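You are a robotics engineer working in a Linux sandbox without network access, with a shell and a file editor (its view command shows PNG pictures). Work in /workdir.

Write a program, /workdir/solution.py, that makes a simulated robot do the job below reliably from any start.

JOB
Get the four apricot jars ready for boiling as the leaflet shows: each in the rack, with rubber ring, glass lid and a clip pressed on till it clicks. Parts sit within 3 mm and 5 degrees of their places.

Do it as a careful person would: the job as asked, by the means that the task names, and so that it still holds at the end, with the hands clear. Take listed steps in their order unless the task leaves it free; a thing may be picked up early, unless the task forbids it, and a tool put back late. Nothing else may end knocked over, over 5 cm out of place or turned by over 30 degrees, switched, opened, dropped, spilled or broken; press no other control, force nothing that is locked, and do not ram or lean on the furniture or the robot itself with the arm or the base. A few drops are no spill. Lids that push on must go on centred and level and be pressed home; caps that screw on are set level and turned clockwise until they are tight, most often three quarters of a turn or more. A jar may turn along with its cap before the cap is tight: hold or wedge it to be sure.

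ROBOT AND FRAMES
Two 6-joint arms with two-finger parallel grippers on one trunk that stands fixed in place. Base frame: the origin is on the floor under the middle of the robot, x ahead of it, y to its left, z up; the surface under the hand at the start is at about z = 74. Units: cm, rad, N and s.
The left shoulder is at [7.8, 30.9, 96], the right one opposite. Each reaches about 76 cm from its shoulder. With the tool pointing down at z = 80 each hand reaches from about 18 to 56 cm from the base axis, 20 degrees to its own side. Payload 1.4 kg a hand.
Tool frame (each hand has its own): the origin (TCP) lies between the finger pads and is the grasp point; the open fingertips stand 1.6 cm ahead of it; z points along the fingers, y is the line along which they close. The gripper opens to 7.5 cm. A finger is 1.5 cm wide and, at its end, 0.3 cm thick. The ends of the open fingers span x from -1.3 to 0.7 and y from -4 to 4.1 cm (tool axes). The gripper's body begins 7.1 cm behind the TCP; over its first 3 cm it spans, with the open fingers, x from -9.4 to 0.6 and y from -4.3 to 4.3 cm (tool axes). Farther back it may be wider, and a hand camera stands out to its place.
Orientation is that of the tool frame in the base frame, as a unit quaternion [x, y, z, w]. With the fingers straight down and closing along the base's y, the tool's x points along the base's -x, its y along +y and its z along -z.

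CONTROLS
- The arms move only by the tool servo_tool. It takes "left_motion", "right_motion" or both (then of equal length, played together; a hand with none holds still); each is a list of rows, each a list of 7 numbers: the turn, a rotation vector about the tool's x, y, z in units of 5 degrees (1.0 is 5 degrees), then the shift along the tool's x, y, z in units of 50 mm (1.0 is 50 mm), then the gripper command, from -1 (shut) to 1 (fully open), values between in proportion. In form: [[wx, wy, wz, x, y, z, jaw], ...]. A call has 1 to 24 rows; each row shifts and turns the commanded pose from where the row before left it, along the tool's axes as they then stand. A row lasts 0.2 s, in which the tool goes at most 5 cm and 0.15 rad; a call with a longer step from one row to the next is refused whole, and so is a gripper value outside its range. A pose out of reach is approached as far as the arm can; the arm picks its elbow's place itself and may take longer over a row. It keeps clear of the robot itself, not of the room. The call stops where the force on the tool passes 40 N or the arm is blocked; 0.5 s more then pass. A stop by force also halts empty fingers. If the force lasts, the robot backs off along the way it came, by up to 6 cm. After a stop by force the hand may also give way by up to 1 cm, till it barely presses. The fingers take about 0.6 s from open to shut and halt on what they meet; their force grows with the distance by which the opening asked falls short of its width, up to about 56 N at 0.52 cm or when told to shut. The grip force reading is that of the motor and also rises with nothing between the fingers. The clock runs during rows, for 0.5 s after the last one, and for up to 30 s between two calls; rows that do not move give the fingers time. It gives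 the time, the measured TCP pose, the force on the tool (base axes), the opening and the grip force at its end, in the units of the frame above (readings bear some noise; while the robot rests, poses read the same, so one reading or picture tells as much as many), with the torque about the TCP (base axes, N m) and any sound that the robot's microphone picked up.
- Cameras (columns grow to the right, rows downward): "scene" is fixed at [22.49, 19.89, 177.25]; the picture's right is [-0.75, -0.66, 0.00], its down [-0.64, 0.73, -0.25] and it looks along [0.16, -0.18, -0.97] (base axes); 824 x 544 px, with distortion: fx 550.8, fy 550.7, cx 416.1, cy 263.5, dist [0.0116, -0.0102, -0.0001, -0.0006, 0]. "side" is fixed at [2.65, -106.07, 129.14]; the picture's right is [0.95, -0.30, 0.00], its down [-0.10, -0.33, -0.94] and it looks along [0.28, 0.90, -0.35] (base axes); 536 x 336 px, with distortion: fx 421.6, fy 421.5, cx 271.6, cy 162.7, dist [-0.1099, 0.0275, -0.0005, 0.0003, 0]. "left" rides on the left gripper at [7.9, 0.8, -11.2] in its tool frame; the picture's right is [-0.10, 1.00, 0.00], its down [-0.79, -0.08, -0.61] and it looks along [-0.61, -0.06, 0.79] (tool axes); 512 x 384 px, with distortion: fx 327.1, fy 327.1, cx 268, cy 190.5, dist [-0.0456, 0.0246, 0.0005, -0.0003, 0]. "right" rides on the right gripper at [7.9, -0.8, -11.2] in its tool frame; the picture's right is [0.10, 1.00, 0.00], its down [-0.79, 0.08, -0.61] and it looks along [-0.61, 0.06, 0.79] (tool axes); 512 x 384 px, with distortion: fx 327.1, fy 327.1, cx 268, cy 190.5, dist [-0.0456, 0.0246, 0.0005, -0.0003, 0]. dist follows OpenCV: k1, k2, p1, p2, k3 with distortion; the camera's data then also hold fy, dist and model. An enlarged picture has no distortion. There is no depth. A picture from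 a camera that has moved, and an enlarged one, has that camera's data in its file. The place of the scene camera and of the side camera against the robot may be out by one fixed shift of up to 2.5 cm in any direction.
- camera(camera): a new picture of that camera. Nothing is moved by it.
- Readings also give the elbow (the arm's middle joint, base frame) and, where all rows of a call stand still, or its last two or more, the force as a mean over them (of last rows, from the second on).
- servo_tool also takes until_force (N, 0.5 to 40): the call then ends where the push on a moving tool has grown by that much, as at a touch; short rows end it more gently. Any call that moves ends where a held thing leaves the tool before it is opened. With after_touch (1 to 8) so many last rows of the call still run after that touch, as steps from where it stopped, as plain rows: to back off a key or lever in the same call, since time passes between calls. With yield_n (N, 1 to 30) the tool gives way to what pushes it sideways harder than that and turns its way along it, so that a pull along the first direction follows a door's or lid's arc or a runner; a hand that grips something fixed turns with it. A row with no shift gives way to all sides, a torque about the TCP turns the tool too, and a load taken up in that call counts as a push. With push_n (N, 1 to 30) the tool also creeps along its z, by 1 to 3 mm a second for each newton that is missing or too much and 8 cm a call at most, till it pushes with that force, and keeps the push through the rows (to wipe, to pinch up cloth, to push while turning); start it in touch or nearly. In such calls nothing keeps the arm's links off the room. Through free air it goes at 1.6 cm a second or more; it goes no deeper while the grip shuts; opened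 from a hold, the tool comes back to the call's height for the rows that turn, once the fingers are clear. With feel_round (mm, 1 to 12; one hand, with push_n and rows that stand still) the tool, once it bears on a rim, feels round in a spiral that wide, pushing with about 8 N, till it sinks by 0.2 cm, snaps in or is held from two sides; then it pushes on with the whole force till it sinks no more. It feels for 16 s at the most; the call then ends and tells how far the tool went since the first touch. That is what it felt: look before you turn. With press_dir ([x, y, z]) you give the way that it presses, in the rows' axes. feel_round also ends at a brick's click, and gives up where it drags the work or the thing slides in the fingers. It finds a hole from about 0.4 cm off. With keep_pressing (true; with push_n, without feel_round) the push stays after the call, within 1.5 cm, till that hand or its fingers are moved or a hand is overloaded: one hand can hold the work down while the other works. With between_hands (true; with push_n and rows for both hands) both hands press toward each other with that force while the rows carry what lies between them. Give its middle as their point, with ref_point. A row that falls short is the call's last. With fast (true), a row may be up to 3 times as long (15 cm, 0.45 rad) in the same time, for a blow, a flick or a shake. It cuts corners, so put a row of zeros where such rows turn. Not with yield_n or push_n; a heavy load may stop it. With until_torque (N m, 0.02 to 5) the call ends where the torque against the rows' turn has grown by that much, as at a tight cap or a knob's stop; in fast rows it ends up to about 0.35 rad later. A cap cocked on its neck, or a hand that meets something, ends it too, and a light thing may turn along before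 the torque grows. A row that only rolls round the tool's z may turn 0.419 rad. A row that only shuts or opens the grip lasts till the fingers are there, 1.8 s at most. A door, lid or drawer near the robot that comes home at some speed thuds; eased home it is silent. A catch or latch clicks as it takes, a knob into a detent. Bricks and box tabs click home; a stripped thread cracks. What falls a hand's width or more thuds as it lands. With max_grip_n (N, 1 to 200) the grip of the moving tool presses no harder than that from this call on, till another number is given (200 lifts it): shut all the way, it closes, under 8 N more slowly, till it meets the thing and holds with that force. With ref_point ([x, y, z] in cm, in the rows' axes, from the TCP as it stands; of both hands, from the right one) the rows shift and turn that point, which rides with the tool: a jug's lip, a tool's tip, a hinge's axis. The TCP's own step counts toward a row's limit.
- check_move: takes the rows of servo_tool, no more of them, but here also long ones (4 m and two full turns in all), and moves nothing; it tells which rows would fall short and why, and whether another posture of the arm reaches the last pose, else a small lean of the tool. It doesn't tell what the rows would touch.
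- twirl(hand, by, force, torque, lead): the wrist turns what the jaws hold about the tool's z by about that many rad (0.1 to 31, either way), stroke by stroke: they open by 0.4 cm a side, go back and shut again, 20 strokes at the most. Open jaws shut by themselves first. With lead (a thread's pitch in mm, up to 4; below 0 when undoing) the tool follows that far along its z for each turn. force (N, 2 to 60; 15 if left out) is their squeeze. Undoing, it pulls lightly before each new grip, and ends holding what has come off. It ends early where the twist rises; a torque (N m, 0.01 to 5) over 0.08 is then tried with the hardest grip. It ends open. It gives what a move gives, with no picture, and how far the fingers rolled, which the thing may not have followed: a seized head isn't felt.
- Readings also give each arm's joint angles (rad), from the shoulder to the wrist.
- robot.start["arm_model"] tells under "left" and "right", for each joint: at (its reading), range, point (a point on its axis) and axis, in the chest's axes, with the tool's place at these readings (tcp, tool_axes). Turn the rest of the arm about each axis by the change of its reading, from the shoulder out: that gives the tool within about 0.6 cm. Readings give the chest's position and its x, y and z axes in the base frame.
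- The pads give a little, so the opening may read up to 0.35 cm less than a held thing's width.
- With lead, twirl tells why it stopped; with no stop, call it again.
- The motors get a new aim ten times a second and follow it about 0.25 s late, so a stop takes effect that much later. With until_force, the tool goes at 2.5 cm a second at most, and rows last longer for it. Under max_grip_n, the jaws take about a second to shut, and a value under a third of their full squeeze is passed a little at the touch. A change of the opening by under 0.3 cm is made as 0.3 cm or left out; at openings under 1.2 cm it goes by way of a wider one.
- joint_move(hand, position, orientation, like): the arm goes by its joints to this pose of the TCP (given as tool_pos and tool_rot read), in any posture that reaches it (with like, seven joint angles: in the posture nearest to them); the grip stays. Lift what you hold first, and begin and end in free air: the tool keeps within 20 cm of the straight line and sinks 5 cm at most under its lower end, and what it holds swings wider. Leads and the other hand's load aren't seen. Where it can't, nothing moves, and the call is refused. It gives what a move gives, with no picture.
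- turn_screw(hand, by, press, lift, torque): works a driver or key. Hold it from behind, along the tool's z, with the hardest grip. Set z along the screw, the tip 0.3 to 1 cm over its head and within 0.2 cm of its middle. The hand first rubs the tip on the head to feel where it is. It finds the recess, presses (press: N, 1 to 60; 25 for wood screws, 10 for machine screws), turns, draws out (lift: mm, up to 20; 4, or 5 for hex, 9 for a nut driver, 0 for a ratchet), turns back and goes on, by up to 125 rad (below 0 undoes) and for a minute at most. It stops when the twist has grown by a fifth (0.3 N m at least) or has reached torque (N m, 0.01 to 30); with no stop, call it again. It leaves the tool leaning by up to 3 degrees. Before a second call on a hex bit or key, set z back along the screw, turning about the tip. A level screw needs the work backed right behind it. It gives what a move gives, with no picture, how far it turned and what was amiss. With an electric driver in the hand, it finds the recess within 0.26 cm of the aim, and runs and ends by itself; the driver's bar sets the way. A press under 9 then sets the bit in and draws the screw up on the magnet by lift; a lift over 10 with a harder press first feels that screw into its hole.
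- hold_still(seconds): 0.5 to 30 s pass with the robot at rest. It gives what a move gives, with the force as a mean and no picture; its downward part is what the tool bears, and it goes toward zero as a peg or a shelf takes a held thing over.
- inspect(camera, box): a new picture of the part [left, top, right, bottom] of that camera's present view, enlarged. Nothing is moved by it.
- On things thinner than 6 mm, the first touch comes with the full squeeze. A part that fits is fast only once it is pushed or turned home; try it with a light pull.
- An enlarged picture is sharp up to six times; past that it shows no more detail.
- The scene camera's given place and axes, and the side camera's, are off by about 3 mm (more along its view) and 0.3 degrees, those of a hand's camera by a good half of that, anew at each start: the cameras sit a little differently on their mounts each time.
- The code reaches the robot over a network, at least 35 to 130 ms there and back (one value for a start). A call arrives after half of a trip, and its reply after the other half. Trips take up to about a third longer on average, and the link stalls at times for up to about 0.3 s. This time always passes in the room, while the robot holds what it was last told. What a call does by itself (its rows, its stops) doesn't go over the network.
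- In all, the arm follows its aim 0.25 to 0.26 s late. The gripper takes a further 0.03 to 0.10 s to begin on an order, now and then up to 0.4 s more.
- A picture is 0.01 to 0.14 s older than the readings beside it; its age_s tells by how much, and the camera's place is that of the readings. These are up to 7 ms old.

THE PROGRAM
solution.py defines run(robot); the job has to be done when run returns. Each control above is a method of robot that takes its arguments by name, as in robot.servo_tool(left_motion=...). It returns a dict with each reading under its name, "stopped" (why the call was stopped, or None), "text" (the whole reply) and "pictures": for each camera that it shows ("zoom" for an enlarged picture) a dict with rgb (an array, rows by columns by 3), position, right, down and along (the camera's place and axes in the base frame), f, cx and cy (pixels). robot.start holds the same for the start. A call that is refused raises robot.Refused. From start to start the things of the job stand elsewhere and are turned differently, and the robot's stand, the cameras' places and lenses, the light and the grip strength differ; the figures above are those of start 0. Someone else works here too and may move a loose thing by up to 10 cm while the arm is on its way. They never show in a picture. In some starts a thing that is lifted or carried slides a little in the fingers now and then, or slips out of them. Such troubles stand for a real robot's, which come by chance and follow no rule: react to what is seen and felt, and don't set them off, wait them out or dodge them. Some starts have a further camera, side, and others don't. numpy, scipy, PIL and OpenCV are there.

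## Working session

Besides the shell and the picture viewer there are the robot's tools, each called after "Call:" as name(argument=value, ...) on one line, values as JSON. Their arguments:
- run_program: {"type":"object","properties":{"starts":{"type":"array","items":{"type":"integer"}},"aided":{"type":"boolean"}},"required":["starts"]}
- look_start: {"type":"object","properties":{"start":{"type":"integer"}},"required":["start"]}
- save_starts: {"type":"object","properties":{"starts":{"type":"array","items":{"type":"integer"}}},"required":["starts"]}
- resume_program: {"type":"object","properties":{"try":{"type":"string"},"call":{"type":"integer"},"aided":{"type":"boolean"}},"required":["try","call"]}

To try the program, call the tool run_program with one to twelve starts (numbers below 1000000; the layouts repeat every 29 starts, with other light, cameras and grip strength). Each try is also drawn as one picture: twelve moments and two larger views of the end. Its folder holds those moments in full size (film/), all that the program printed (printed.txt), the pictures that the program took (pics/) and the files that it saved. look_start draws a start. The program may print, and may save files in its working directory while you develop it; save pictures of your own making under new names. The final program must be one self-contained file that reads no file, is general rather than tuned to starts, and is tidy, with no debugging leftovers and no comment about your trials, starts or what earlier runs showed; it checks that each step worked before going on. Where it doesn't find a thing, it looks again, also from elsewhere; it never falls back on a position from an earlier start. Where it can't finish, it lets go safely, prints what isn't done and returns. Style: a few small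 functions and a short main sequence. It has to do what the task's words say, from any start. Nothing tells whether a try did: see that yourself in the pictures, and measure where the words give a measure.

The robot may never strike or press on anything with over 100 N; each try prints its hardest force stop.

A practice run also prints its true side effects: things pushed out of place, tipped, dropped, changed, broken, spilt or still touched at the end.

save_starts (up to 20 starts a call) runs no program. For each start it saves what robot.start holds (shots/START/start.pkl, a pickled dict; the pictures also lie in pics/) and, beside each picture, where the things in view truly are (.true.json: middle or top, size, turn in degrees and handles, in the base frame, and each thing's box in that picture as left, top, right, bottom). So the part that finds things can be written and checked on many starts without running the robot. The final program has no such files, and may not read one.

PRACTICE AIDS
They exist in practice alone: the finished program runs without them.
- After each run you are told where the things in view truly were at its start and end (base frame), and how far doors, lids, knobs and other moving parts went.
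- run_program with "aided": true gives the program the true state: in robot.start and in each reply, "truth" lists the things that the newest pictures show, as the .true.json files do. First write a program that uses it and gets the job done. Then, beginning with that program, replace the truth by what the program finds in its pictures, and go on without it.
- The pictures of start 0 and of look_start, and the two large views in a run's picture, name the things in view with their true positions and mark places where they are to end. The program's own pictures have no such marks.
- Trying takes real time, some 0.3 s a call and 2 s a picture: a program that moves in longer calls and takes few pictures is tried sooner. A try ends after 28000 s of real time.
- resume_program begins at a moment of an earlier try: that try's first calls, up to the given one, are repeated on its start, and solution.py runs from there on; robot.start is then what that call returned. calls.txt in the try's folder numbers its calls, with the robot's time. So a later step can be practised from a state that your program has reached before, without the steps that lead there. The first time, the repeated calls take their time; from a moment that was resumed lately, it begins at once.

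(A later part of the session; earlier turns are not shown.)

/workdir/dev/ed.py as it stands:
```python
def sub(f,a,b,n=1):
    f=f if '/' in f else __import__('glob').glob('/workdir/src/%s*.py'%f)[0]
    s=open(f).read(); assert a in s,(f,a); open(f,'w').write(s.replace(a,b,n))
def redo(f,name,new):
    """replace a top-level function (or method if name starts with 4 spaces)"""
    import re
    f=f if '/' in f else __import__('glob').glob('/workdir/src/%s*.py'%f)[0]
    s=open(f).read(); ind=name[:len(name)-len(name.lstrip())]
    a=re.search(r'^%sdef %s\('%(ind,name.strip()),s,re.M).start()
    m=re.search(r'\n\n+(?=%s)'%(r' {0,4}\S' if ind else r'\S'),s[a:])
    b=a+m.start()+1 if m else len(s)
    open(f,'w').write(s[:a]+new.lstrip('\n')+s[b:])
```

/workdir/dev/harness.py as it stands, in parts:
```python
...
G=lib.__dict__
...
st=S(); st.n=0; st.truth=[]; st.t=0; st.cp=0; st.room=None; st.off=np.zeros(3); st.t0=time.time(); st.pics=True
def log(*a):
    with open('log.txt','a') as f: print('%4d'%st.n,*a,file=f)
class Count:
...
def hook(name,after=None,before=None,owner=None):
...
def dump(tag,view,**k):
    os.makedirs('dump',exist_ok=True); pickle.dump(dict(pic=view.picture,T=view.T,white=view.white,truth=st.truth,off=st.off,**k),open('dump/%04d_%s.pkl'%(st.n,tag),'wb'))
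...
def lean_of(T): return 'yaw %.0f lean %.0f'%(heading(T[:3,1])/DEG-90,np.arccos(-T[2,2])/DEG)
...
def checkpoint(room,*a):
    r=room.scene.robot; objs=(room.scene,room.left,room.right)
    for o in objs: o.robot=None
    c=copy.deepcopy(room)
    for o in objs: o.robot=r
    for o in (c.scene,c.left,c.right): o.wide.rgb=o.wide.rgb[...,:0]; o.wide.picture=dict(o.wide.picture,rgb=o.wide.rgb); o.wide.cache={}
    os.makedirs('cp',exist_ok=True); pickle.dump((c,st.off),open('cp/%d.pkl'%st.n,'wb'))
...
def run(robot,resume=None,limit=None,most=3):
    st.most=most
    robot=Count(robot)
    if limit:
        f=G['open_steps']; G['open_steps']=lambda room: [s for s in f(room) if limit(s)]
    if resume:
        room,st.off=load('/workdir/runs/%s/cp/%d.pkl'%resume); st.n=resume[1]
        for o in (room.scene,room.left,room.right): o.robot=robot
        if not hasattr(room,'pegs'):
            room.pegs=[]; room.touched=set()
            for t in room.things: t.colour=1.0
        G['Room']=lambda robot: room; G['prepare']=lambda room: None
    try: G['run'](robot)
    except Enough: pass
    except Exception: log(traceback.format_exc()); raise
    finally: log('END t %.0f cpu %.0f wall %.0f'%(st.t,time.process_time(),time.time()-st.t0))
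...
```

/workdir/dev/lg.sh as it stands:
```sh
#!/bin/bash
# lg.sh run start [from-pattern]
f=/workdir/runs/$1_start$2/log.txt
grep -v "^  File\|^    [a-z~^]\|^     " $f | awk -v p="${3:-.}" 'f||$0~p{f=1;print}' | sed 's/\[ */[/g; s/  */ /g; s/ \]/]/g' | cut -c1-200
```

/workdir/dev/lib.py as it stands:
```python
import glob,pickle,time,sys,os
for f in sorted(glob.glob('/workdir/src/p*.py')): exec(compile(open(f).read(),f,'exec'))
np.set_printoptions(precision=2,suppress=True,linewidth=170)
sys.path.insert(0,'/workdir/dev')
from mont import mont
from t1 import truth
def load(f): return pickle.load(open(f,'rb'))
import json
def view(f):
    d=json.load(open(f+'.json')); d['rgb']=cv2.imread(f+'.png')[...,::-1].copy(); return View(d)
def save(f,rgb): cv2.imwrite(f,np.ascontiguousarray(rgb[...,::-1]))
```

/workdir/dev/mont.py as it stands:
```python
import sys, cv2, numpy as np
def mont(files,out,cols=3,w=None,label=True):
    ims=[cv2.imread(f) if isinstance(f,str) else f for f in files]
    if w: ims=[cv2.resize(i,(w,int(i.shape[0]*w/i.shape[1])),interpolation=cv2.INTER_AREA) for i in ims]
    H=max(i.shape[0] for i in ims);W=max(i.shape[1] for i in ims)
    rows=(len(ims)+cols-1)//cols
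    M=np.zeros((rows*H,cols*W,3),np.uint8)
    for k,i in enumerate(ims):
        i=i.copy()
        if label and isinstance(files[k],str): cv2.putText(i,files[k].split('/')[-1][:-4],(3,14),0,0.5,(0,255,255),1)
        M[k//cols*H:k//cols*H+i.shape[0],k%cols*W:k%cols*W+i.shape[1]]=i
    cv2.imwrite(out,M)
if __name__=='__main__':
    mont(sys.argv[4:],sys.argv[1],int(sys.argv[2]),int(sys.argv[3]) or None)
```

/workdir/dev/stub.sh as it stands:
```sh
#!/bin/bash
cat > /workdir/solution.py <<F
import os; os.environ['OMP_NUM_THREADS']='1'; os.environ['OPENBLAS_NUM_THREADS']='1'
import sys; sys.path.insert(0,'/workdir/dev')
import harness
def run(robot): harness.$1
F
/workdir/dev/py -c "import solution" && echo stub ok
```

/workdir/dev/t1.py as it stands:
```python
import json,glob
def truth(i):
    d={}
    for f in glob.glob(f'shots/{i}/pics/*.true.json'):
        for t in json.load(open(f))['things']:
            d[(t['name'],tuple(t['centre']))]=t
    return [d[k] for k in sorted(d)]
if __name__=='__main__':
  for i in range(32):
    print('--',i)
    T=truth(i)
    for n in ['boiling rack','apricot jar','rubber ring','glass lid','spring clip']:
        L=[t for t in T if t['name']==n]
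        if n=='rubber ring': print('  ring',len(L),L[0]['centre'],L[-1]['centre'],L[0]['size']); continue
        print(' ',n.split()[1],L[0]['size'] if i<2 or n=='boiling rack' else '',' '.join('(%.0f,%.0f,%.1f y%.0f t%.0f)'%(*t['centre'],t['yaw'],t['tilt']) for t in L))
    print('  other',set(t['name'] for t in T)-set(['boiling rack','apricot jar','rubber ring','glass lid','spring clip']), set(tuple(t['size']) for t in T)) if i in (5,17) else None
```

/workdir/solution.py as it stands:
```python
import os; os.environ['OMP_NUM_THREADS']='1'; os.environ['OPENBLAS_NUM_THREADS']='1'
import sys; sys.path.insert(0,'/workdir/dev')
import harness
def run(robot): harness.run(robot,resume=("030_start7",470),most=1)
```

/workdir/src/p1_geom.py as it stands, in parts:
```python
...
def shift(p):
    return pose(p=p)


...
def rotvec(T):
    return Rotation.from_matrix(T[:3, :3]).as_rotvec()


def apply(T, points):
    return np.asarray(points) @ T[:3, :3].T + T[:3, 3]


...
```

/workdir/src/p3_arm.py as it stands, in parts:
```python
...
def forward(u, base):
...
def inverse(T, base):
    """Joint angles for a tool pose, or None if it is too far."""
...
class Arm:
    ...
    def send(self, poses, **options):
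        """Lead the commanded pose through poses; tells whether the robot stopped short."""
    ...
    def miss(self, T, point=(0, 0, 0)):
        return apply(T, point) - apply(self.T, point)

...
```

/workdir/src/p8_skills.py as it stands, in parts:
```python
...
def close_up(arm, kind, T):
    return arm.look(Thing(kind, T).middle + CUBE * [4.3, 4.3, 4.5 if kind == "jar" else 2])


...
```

```bash
cd /workdir; dev/py - <<'E'
from ed import *
sub('/workdir/dev/harness.py',"""G['Room']=lambda robot: room; G['prepare']=lambda room: None""","""cls=G['Room']; G['Room']=lambda robot: room; G['prepare']=lambda room: G.update(Room=cls)""")
E
dev/stub.sh 'run(robot,resume=("030_start7",470),most=1)'
```

```text
stub ok
```

Call:
resume_program(try="030_start7", call=470, aided=true)

```text
start 7: the program ran to its end; ended at 786 s after 91 calls; force stops 0; side effects: boil clip2 is still touched; picture: runs/033_start7/film.png
truly, at the start (base frame, cm): boiling rack middle [51.4, 17.1, 76.4], turned -90.0 degrees; apricot jar middle [33.8, 38.7, 79.0], turned -90.0 degrees; rubber ring middle [33.8, 48.5, 75.9], turned -90.0 degrees; glass lid middle [33.8, -0.5, 75.4], turned -90.0 degrees; apricot jar middle [41.6, 38.7, 79.0], turned -90.0 degrees; rubber ring middle [41.6, 48.5, 75.9], turned -90.0 degrees; glass lid middle [41.6, -0.5, 75.4], turned -90.0 degrees; apricot jar middle [49.4, 38.7, 79.0], turned -90.0 degrees; rubber ring middle [49.4, 48.5, 75.9], turned -90.0 degrees; glass lid middle [49.4, -0.5, 75.4], turned -90.0 degrees; apricot jar middle [62.7, 40.1, 78.7], turned -15.0 degrees; rubber ring middle [57.2, 48.5, 75.9], turned -90.0 degrees; glass lid middle [58.3, -4.4, 75.4], turned 5.0 degrees; spring clip middle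 [40.2, -27.8, 74.8], turned -8.0 degrees; spring clip middle [48.5, -9.1, 75.6], turned -2.0 degrees; spring clip middle [35.6, -20.3, 74.8], turned -70.0 degrees
truly, at the end (base frame, cm): boiling rack middle [51.4, 17.1, 76.4], turned -90.0 degrees; apricot jar middle [46.3, 12.1, 79.1], turned -128.0 degrees; rubber ring middle [46.5, 22.0, 82.5], turned -107.0 degrees; glass lid middle [56.2, 22.2, 83.3], turned -80.0 degrees; apricot jar middle [56.4, 12.1, 79.1], turned -127.0 degrees; rubber ring middle [46.3, 12.0, 82.5], turned -127.0 degrees; glass lid middle [64.7, 12.0, 74.6], turned -60.0 degrees; apricot jar middle [56.3, 22.1, 79.1], turned -106.0 degrees; rubber ring middle [56.3, 22.1, 82.5], turned -106.0 degrees; glass lid middle [46.4, 22.1, 83.3], turned -137.0 degrees; apricot jar middle [46.4, 22.0, 79.1], turned -30.0 degrees; rubber ring middle [56.3, 12.1, 82.5], turned -138.0 degrees; glass lid middle [46.2, 12.1, 83.3], turned -15.0 degrees; spring clip middle [40.2, -27.8, 74.8], turned -8.0 degrees; spring clip middle [48.4, -9.1, 75.6], turned -2.0 degrees; spring clip middle [50.3, -1.4, 75.6], turned 114.0 degrees
```

```bash
cd /workdir; dev/lg.sh 033 7
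```

```text
 470 PLAN clip 0 right [33.8 -21.2 74.6] tilt 90 yaw -250 lean 17 r4.4 t 0 cpu 1
 475 see approach clip s0.43 d [-0.39 0.65 -0.18] r5 tilt 89.9 err [-0.45 0.58 -0.39] T 90 
 483 lowered miss [0.06 0.03 0.03] [0. -0.4 -0.] F [0.4, -0.1, 0.2]
 484 hold right 0.77 miss [0.01 0.01 0.03]
 486 load clip #0 s0.41 (0.41) w0.77 d [-0.07 -0.35 -0.17] r [0. 0. -0.] tilt 92.6 err [-0.38 0.66 -0.55] T 93
 486 handover [38.53 -1.86 93.6] yaw -16 lean 76 take lean 0.43
 489 load clip #0 s0.36 (0.36) w0.77 d [-0.02 -0.01 0.01] r [-1. -0. 0.] tilt 13.1 err [0.44 -0.32 0.07] T 16
 494 see hand_over clip s0.47 d [-0.64 -0.07 -0.33] r4 tilt 16.9 err [-0.13 -0.44 -0.05] T 16 
 501 see hand_over clip s0.42 d [-0.02 -0.07 0.02] r1 tilt 17.0 err [-0.16 -0.51 -0.03] T 16 
 511 lowered miss [0.05 -0.09 -0.51] [6.8 -4. -0.1] F [-2.5, 0.3, -1.0]
 512 hold left 6.53 miss [0.05 -0.1 -0.52]
 519 load clip #0 s0.35 (0.35) w6.53 d [0.04 -0.03 -0.02] r [-1. -2. 1.] tilt 7.8 err [0.34 0.16 -0.15] T 5
 520 see true_seat lid s0.45 d [0.34 0.34 -0.2] r2 tilt 0.5 err [0.12 0.12 -0.2] T 0 
 520 seat d [0.34 0.34 -0.2]
 526 lowered miss [0.05 0.04 -0.02] [-0.8 2.5 -0.] F [-2.7, 0.5, 1.1]
 529 SOUND heard: thud
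 530 press False [0.3, 4.3, 29.6] 6.54
 530 TROUBLE/PRINT a clip did not snap on
 533 load clip #8 s0.22 (0.15) w6.54 d [-0.16 -0.01 -0.14] r [-1. 23. -1.] tilt 9.9 err [-0.18 -0.44 -0.59] T 6
 544 rack [50.2 16.5 74.9] 89.8 [-1.19 -0.6 0.]
 545 id clip False s0.15 [53.05 10.34 82.78] tilt 114
 549 SURVEY [('jar', 0, 0), ('ring', 0, 0), ('lid', 0, 0), ('clip', 4, 0)]
 549 PLAN clip 0 right [48.6 -2.2 75.5] tilt 89 yaw -245 lean 15 r3.7 t 760 cpu 9
 553 see approach clip s0.37 d [-0.3 1.09 -0.92] r3 tilt 90.0 err [-0.32 1.08 -1.04] T 90 
 561 TROUBLE/PRINT the right hand met something on its way down
 561 END t 786 cpu 10 wall 261
 561 END t 786 cpu 10 wall 261
```

```bash
cd /workdir; head -c 600 runs/033_start7/calls.txt; echo; grep -n "push_n" runs/033_start7/calls.txt | cut -c1-400; ls runs/033_start7/film; dev/py dev/mont.py tmp/m.jpg 4 420 runs/033_start7/ov/{0489,0494,0501,0519,0520,0533,0553}*.jpg runs/033_start7/film/11*; grep -n "push_n" -B12 -A8 dev/*.py | grep -v harness | head -60; grep -l push_n runs/*/solution.py
```

```text
1 0.8 s joint_move
2 5.3 s servo_tool
3 6.1 s joint_move
4 10.8 s servo_tool
5 10.9 s camera
6 11.1 s inspect
7 11.2 s camera
8 11.5 s inspect
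9 11.9 s inspect
10 12.3 s inspect
11 12.7 s inspect
12 13.2 s inspect
13 13.8 s inspect
14 14.4 s inspect
15 15.0 s inspect
16 15.7 s inspect
17 16.1 s inspect
18 16.4 s inspect
19 16.8 s inspect
20 17.2 s inspect
21 17.8 s inspect
22 18.4 s inspect
23 19.0 s inspect
24 19.6 s inspect
25 25.1 s servo_tool
26 25.2 s camera
27 28.5 s servo_tool
28 28.6 s inspect
29 34.0 s servo_tool
30 35.8 s servo_tool
31 35.8 s inspect
32 38.7 s servo_tool
33 38.7 s in
00_620s.png
01_620s.png
02_655s.png
03_655s.png
04_691s.png
05_691s.png
06_727s.png
07_727s.png
08_760s.png
09_760s.png
10_786s.png
11_786s.png
runs/024_start5/solution.py
```

View /workdir/tmp/m.jpg

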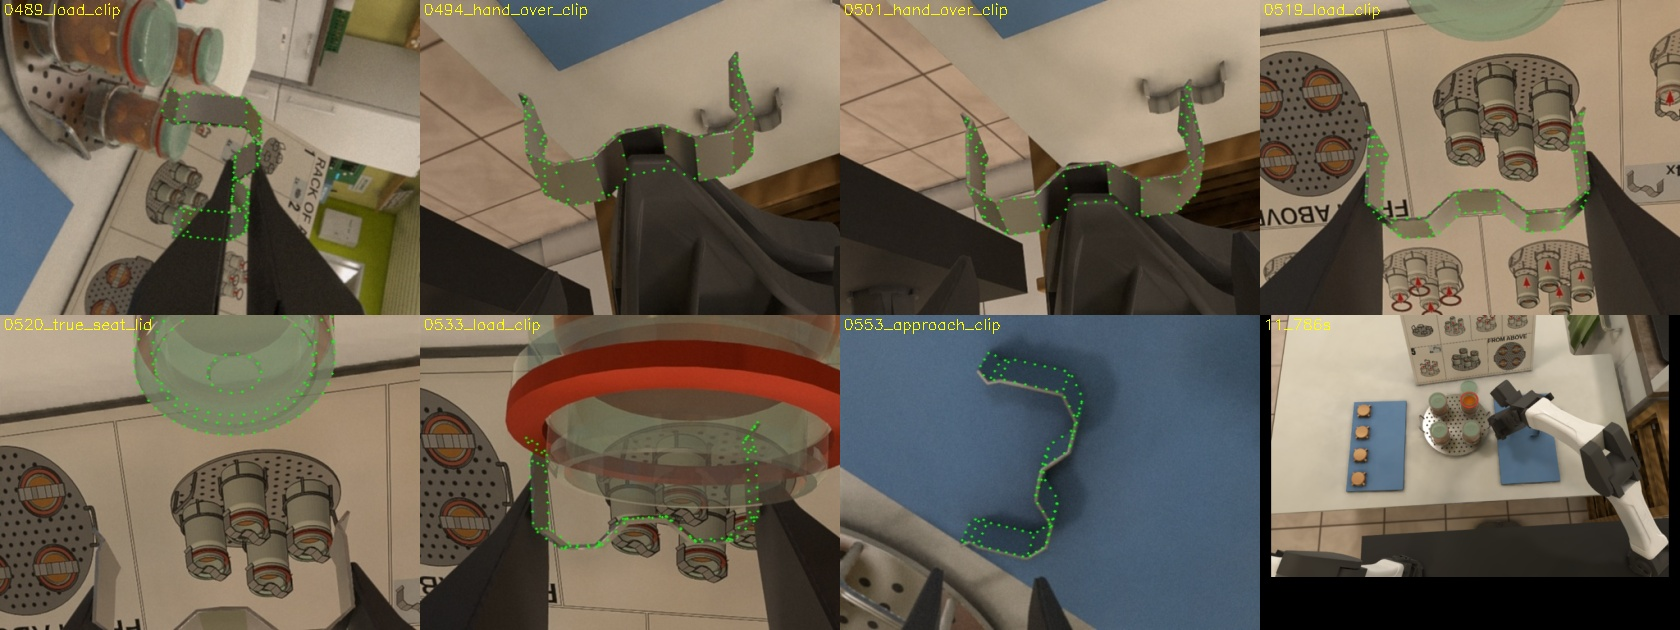

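```bash
cd /workdir; grep -n "push_n" -B14 -A8 runs/024_start5/solution.py | cut -c1-200; grep -n -i "snap" -B8 -A3 runs/024_start5/printed.txt runs/024_start5/log.txt 2>/dev/null | cut -c1-260 | head -40
```

```text
1-import sys; sys.path.insert(0,'/workdir/dev')
2-from exp import *
3-def run(robot):
4-    restore(robot,'/workdir/runs/023_start5/over.pkl'); a=w.arms['left']; T=w.T; pt=w.G[:3,3]; top=w.top+Z*0.6
5-    for d in (2,0.0):
6-        P=pose(T[:3,:3],top+Z*d)@shift(-pt); a.stroke(P,pt)
7-        if d>0.8: a.trim(P,pt)
8-        rep(a,'d%.1f'%d,P,pt)
9-    for f in (8,14,20,25,30):
10:        a.send([a.command]*8,push_n=f); rep(a,'push %d'%f,P,pt); log(a.reply['text']); log(show(tr('clip',top,'left')),show(tr('jar',top,'left')))
11-        snap('p',top,5,'left'); snap('p',top,6,'side')
12-        if 'click' in a.reply['text']: break
13-    a.command=a.read
14-    a.jaws(7.5,rows=2); a.stroke(shift(Z*4)@T,pt); log(show(tr('clip',top,'left')),top); snap('end',top,5,'left'); snap('end',top,6,'side')
runs/024_start5/log.txt-42-right_ft_torque: [0.0, -0.05, 0.05]
runs/024_start5/log.txt-43-right_width: 1.64
runs/024_start5/log.txt-44-right_grasp_force: 0.1
runs/024_start5/log.txt-45-right_joint angles: [-0.956, 0.155, 0.0, 1.665, 0.983, 1.536, -0.014]
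runs/024_start5/log.txt-46-right_elbow: [9.5, -34.97, 122.11]
runs/024_start5/log.txt-47-left joints allow a turn about the tool's z of: [0.873, -3.142]
runs/024_start5/log.txt-48-chest position: [-0.01, -0.0, 96.0]
runs/024_start5/log.txt-49-chest axes: [[1.0, 0.0, 0.0002], [0.0, 1.0, 0.0], [-0.0002, 0.0, 1.0]]
runs/024_start5/log.txt:50:heard: snap
runs/024_start5/log.txt-51-spring clip p[39.93  7.02 83.2 ] yaw 167.0 tilt 1 z [81.5, 84.8] apricot jar p[39.93  7.02 79.1 ] yaw -124.0 tilt 0 z [74.9, 83.3]
runs/024_start5/log.txt-52-  push 20  miss [-0.04 -0.12  0.35] [-1.16  1.25  0.01] F [-3.2, -1.8, 18.6] w 6.57 20.0
runs/024_start5/log.txt-53-t: 243.0
```

```bash
cd /workdir; cat >> dev/harness.py <<'E'
def at_press(robot,resume,fn):
    """run till the press, checkpoint there, then call fn(room,arm)"""
    def press(arm,*a):
        checkpoint(st.room); fn(st.room,arm,*a); raise Enough
    G['press']=press; hook('advance',before=lambda room,*a: setattr(st,'room',room))
    run(robot,resume=resume,most=1)
def from_cp(robot,resume,fn):
    robot=Count(robot); st.most=99
    room,st.off=load('/workdir/runs/%s/cp/%d.pkl'%resume); st.n=resume[1]; st.room=room
    for o in (room.scene,room.left,room.right): o.robot=robot
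    fn(room)
E
cat > dev/x1.py <<'E'
from harness import *
import harness
def state(arm,T0,tag,D):
    r=arm.reply; c=inverse(arm.command,arm.base); F=np.r_[r[arm.side+'_contact_force'],r[arm.side+'_ft_torque']]; pt=arm.load.T[:3,3]
    log(tag,'d',apply(arm.T,pt)-apply(T0,pt),(rotvec(arm.T@inv(T0))/DEG).round(1),'F',F,'c-u',(1000*(c-arm.u)).round(0))
    D.append((c,arm.u.copy(),F,arm.base)); pickle.dump(D,open('K.pkl','wb'))
def probe(room,arm,*a):
    T0=arm.T; C0=arm.command; D=[]; state(arm,T0,'start',D); log(arm.u,lean_of(T0))
    for k in range(1,9):
        arm.send([shift(-Z*0.4*k)@C0]*3); state(arm,T0,'down%d'%k,D)
        if 'snap' in arm.reply['text'] or norm(arm.miss(T0,arm.load.T[:3,3])[:2])>0.7: break
    v=close_up(arm,'clip',arm.T@arm.load.T); save('a.png',v.rgb)
    log([t for t in st.truth if 'clip' in t['name']])
def run(robot): at_press(robot,("030_start7",470),probe)
E
dev/stub.sh 'x' >/dev/null; sed -i 's/^import harness/import x1/; s/harness.x$/x1.run(robot)/' solution.py; dev/py -c "import solution"; cat solution.py
```

```text
import os; os.environ['OMP_NUM_THREADS']='1'; os.environ['OPENBLAS_NUM_THREADS']='1'
import sys; sys.path.insert(0,'/workdir/dev')
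import x1
def run(robot): x1.run(robot)
```

Call:
resume_program(try="030_start7", call=470, aided=true)

```text
start 7: the program ran to its end; ended at 727 s after 66 calls; force stops 0; side effects: boil clip2 is still touched; picture: runs/034_start7/film.png
truly, at the start (base frame, cm): boiling rack middle [51.4, 17.1, 76.4], turned -90.0 degrees; apricot jar middle [33.8, 38.7, 79.0], turned -90.0 degrees; rubber ring middle [33.8, 48.5, 75.9], turned -90.0 degrees; glass lid middle [33.8, -0.5, 75.4], turned -90.0 degrees; apricot jar middle [41.6, 38.7, 79.0], turned -90.0 degrees; rubber ring middle [41.6, 48.5, 75.9], turned -90.0 degrees; glass lid middle [41.6, -0.5, 75.4], turned -90.0 degrees; apricot jar middle [49.4, 38.7, 79.0], turned -90.0 degrees; rubber ring middle [49.4, 48.5, 75.9], turned -90.0 degrees; glass lid middle [49.4, -0.5, 75.4], turned -90.0 degrees; apricot jar middle [62.7, 40.1, 78.7], turned -15.0 degrees; rubber ring middle [57.2, 48.5, 75.9], turned -90.0 degrees; glass lid middle [58.3, -4.4, 75.4], turned 5.0 degrees; spring clip middle [40.2, -27.8, 74.8], turned -8.0 degrees; spring clip middle [48.5, -9.1, 75.6], turned -2.0 degrees; spring clip middle [35.6, -20.3, 74.8], turned -70.0 degrees
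truly, at the end (base frame, cm): boiling rack middle [51.4, 17.1, 76.4], turned -90.0 degrees; apricot jar middle [46.4, 12.2, 79.1], turned -125.0 degrees; rubber ring middle [46.5, 22.0, 82.5], turned -107.0 degrees; glass lid middle [56.2, 22.2, 83.3], turned -80.0 degrees; apricot jar middle [56.6, 12.1, 79.2], turned -118.0 degrees; rubber ring middle [46.3, 12.2, 82.5], turned -125.0 degrees; glass lid middle [56.7, 12.2, 83.3], turned -90.0 degrees; apricot jar middle [56.3, 22.1, 79.1], turned -106.0 degrees; rubber ring middle [56.3, 22.1, 82.5], turned -106.0 degrees; glass lid middle [46.4, 22.1, 83.3], turned -137.0 degrees; apricot jar middle [46.4, 22.0, 79.1], turned -30.0 degrees; rubber ring middle [56.7, 12.2, 82.6], turned -131.0 degrees; glass lid middle [46.5, 12.3, 83.3], turned -2.0 degrees; spring clip middle [40.2, -27.8, 74.8], turned -8.0 degrees; spring clip middle [48.4, -9.1, 75.6], turned -2.0 degrees; spring clip middle [56.7, 12.1, 83.2], turned -92.0 degrees
```

```bash
cd /workdir; dev/lg.sh 034 7 "seat d"; ls runs/034_start7/cp
```

```text
 520 seat d [0.38 0.34 -0.23]
 528 lowered miss [0.08 0.03 -0.18] [-1.4 0.8 0.] F [-2.2, -0.8, 0.4]
 528 start d [0. 0. 0.] [0. 0. -0.] F [-2.2 -0.8 0.4 -0.03 0.03 -0.05] c-u [8. 5. -7. -29. -31. -13.]
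 528 [-0.35 0.8 1.29 0.53 -0.12 -0.3] yaw -1 lean 28
 529 down1 d [0.02 -0.01 -0.03] [-0. -0. 0.1] F [-0.9 -0.6 0.7 0.01 0.02 -0.05] c-u [8. 8. 2. -42. -31. -11.]
 530 down2 d [0.03 -0.04 -0.06] [-0. -0.1 0.1] F [-1.9 -0.9 1.9 -0.01 0.08 -0.05] c-u [8. 14. 7. -51. -30. -11.]
 531 down3 d [0.06 -0.04 -0.08] [-0. -0.2 0.1] F [-0.8 -0.8 2.3 -0.01 0.07 -0.06] c-u [8. 19. 13. -60. -29. -11.]
 532 down4 d [0.09 -0.06 -0.11] [-0. -0.2 0.1] F [-1.7 -0.4 6. 0.01 0.14 -0.01] c-u [9. 22. 22. -72. -29. -11.]
 533 down5 d [0.12 -0.08 -0.16] [-0.1 -0.4 0.2] F [-1.7 -0.9 7.6 0.04 0.14 0.] c-u [9. 28. 26. -80. -28. -9.]
 534 down6 d [0.19 -0.1 -0.17] [-0.1 -0.5 0.1] F [-1.9 -1.6 9.1 0.05 0.11 -0.01] c-u [9. 33. 33. -89. -30. -11.]
 535 SOUND heard: snap
 535 down7 d [0.12 -0.17 -0.28] [-0.1 -0.5 0.1] F [-3. -0.5 10.8 0.09 0.2 0.01] c-u [10. 39. 34. -96. -29. -10.]
 536 [{'name': 'spring clip', 'centre': [40.2, -27.8, 74.8], 'size': [6.7, 1.6, 3.2], 'yaw': -8.0, 'tilt': 90, 'foot_top_z': [74.0, 75.6]}, {'name': 'spring clip', 'centre': [48.4, -9.1, 75.6], 'size'
 536 END t 726 cpu 3 wall 170
470.pkl
528.pkl
```

```bash
cd /workdir; cat > /tmp/t.py <<'E'
from lib import *
D=load('runs/034_start7/K.pkl'); A=[];B=[]
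for c,u,F,base in D:
    T=forward(u,base); J=np.array([np.r_[(forward(u+1e-5*e,base)[:3,3]-T[:3,3])/100,rotvec(forward(u+1e-5*e,base)@inv(T))]/1e-5 for e in np.eye(6)])
    tau=-J@F; A.append(c-u);B.append(tau); print((c-u)*1000,tau)
A,B=np.array(A),np.array(B)
print([np.polyfit(A[:,j],B[:,j],1).round(2) for j in range(6)])
E
dev/py /tmp/t.py
```

```text
[  7.63   4.86  -7.21 -29.21 -31.29 -13.16] [ 0.85 -0.01 -0.42 -0.39 -0.3   0.01]
[  7.7    8.35   1.81 -41.84 -30.73 -11.16] [ 0.52  0.27  0.02 -0.11 -0.16 -0.02]
[  8.43  13.68   6.93 -50.52 -29.77 -10.81] [ 0.85  0.75  0.12 -0.24 -0.29  0.01]
[  8.44  18.97  12.54 -59.58 -29.17 -11.09] [ 0.61  1.08  0.55  0.03 -0.21 -0.  ]
[  8.61  22.48  21.61 -72.17 -29.08 -10.94] [ 0.52  2.81  1.41  0.05 -0.15  0.03]
[  9.07  28.04  25.78 -79.68 -27.62  -8.98] [ 0.76  3.65  1.98  0.22 -0.19  0.05]
[  8.5   32.71  32.78 -88.74 -29.68 -11.23] [ 1.17  4.47  2.52  0.4  -0.29  0.07]
[ 10.34  38.94  33.79 -96.18 -28.73  -9.64] [ 0.79  5.08  2.55  0.12 -0.15  0.02]
[array([29.1 ,  0.51]), array([164.21,  -1.19]), array([77.79, -0.15]), array([-9.56, -0.61]), array([25.98,  0.55]), array([6.35, 0.09])]
```

```bash
cd /workdir; cat >> dev/x1.py <<'E'
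def joints(room):
    arm=room.left; T0=arm.T; C0=shift(-Z*1.6)@arm.command; D=[]; state(arm,T0,'start',D); log(arm.reply['text'])
    arm.send([C0]*3); state(arm,T0,'down',D); c0=inverse(C0,arm.base)
    for j,d in ((3,0.05),(3,-0.05),(2,0.015),(2,-0.015),(1,0.015),(1,-0.015),(4,0.05),(4,-0.05),(0,0.015),(0,-0.015)):
        arm.send([forward(c0+np.eye(6)[j]*d,arm.base)]*5); state(arm,T0,'j%d %+.3f'%(j,d),D)
def run(robot): from_cp(robot,("034_start7",528),joints)
E
dev/py -c "import solution"
```

```text
(no output)
```

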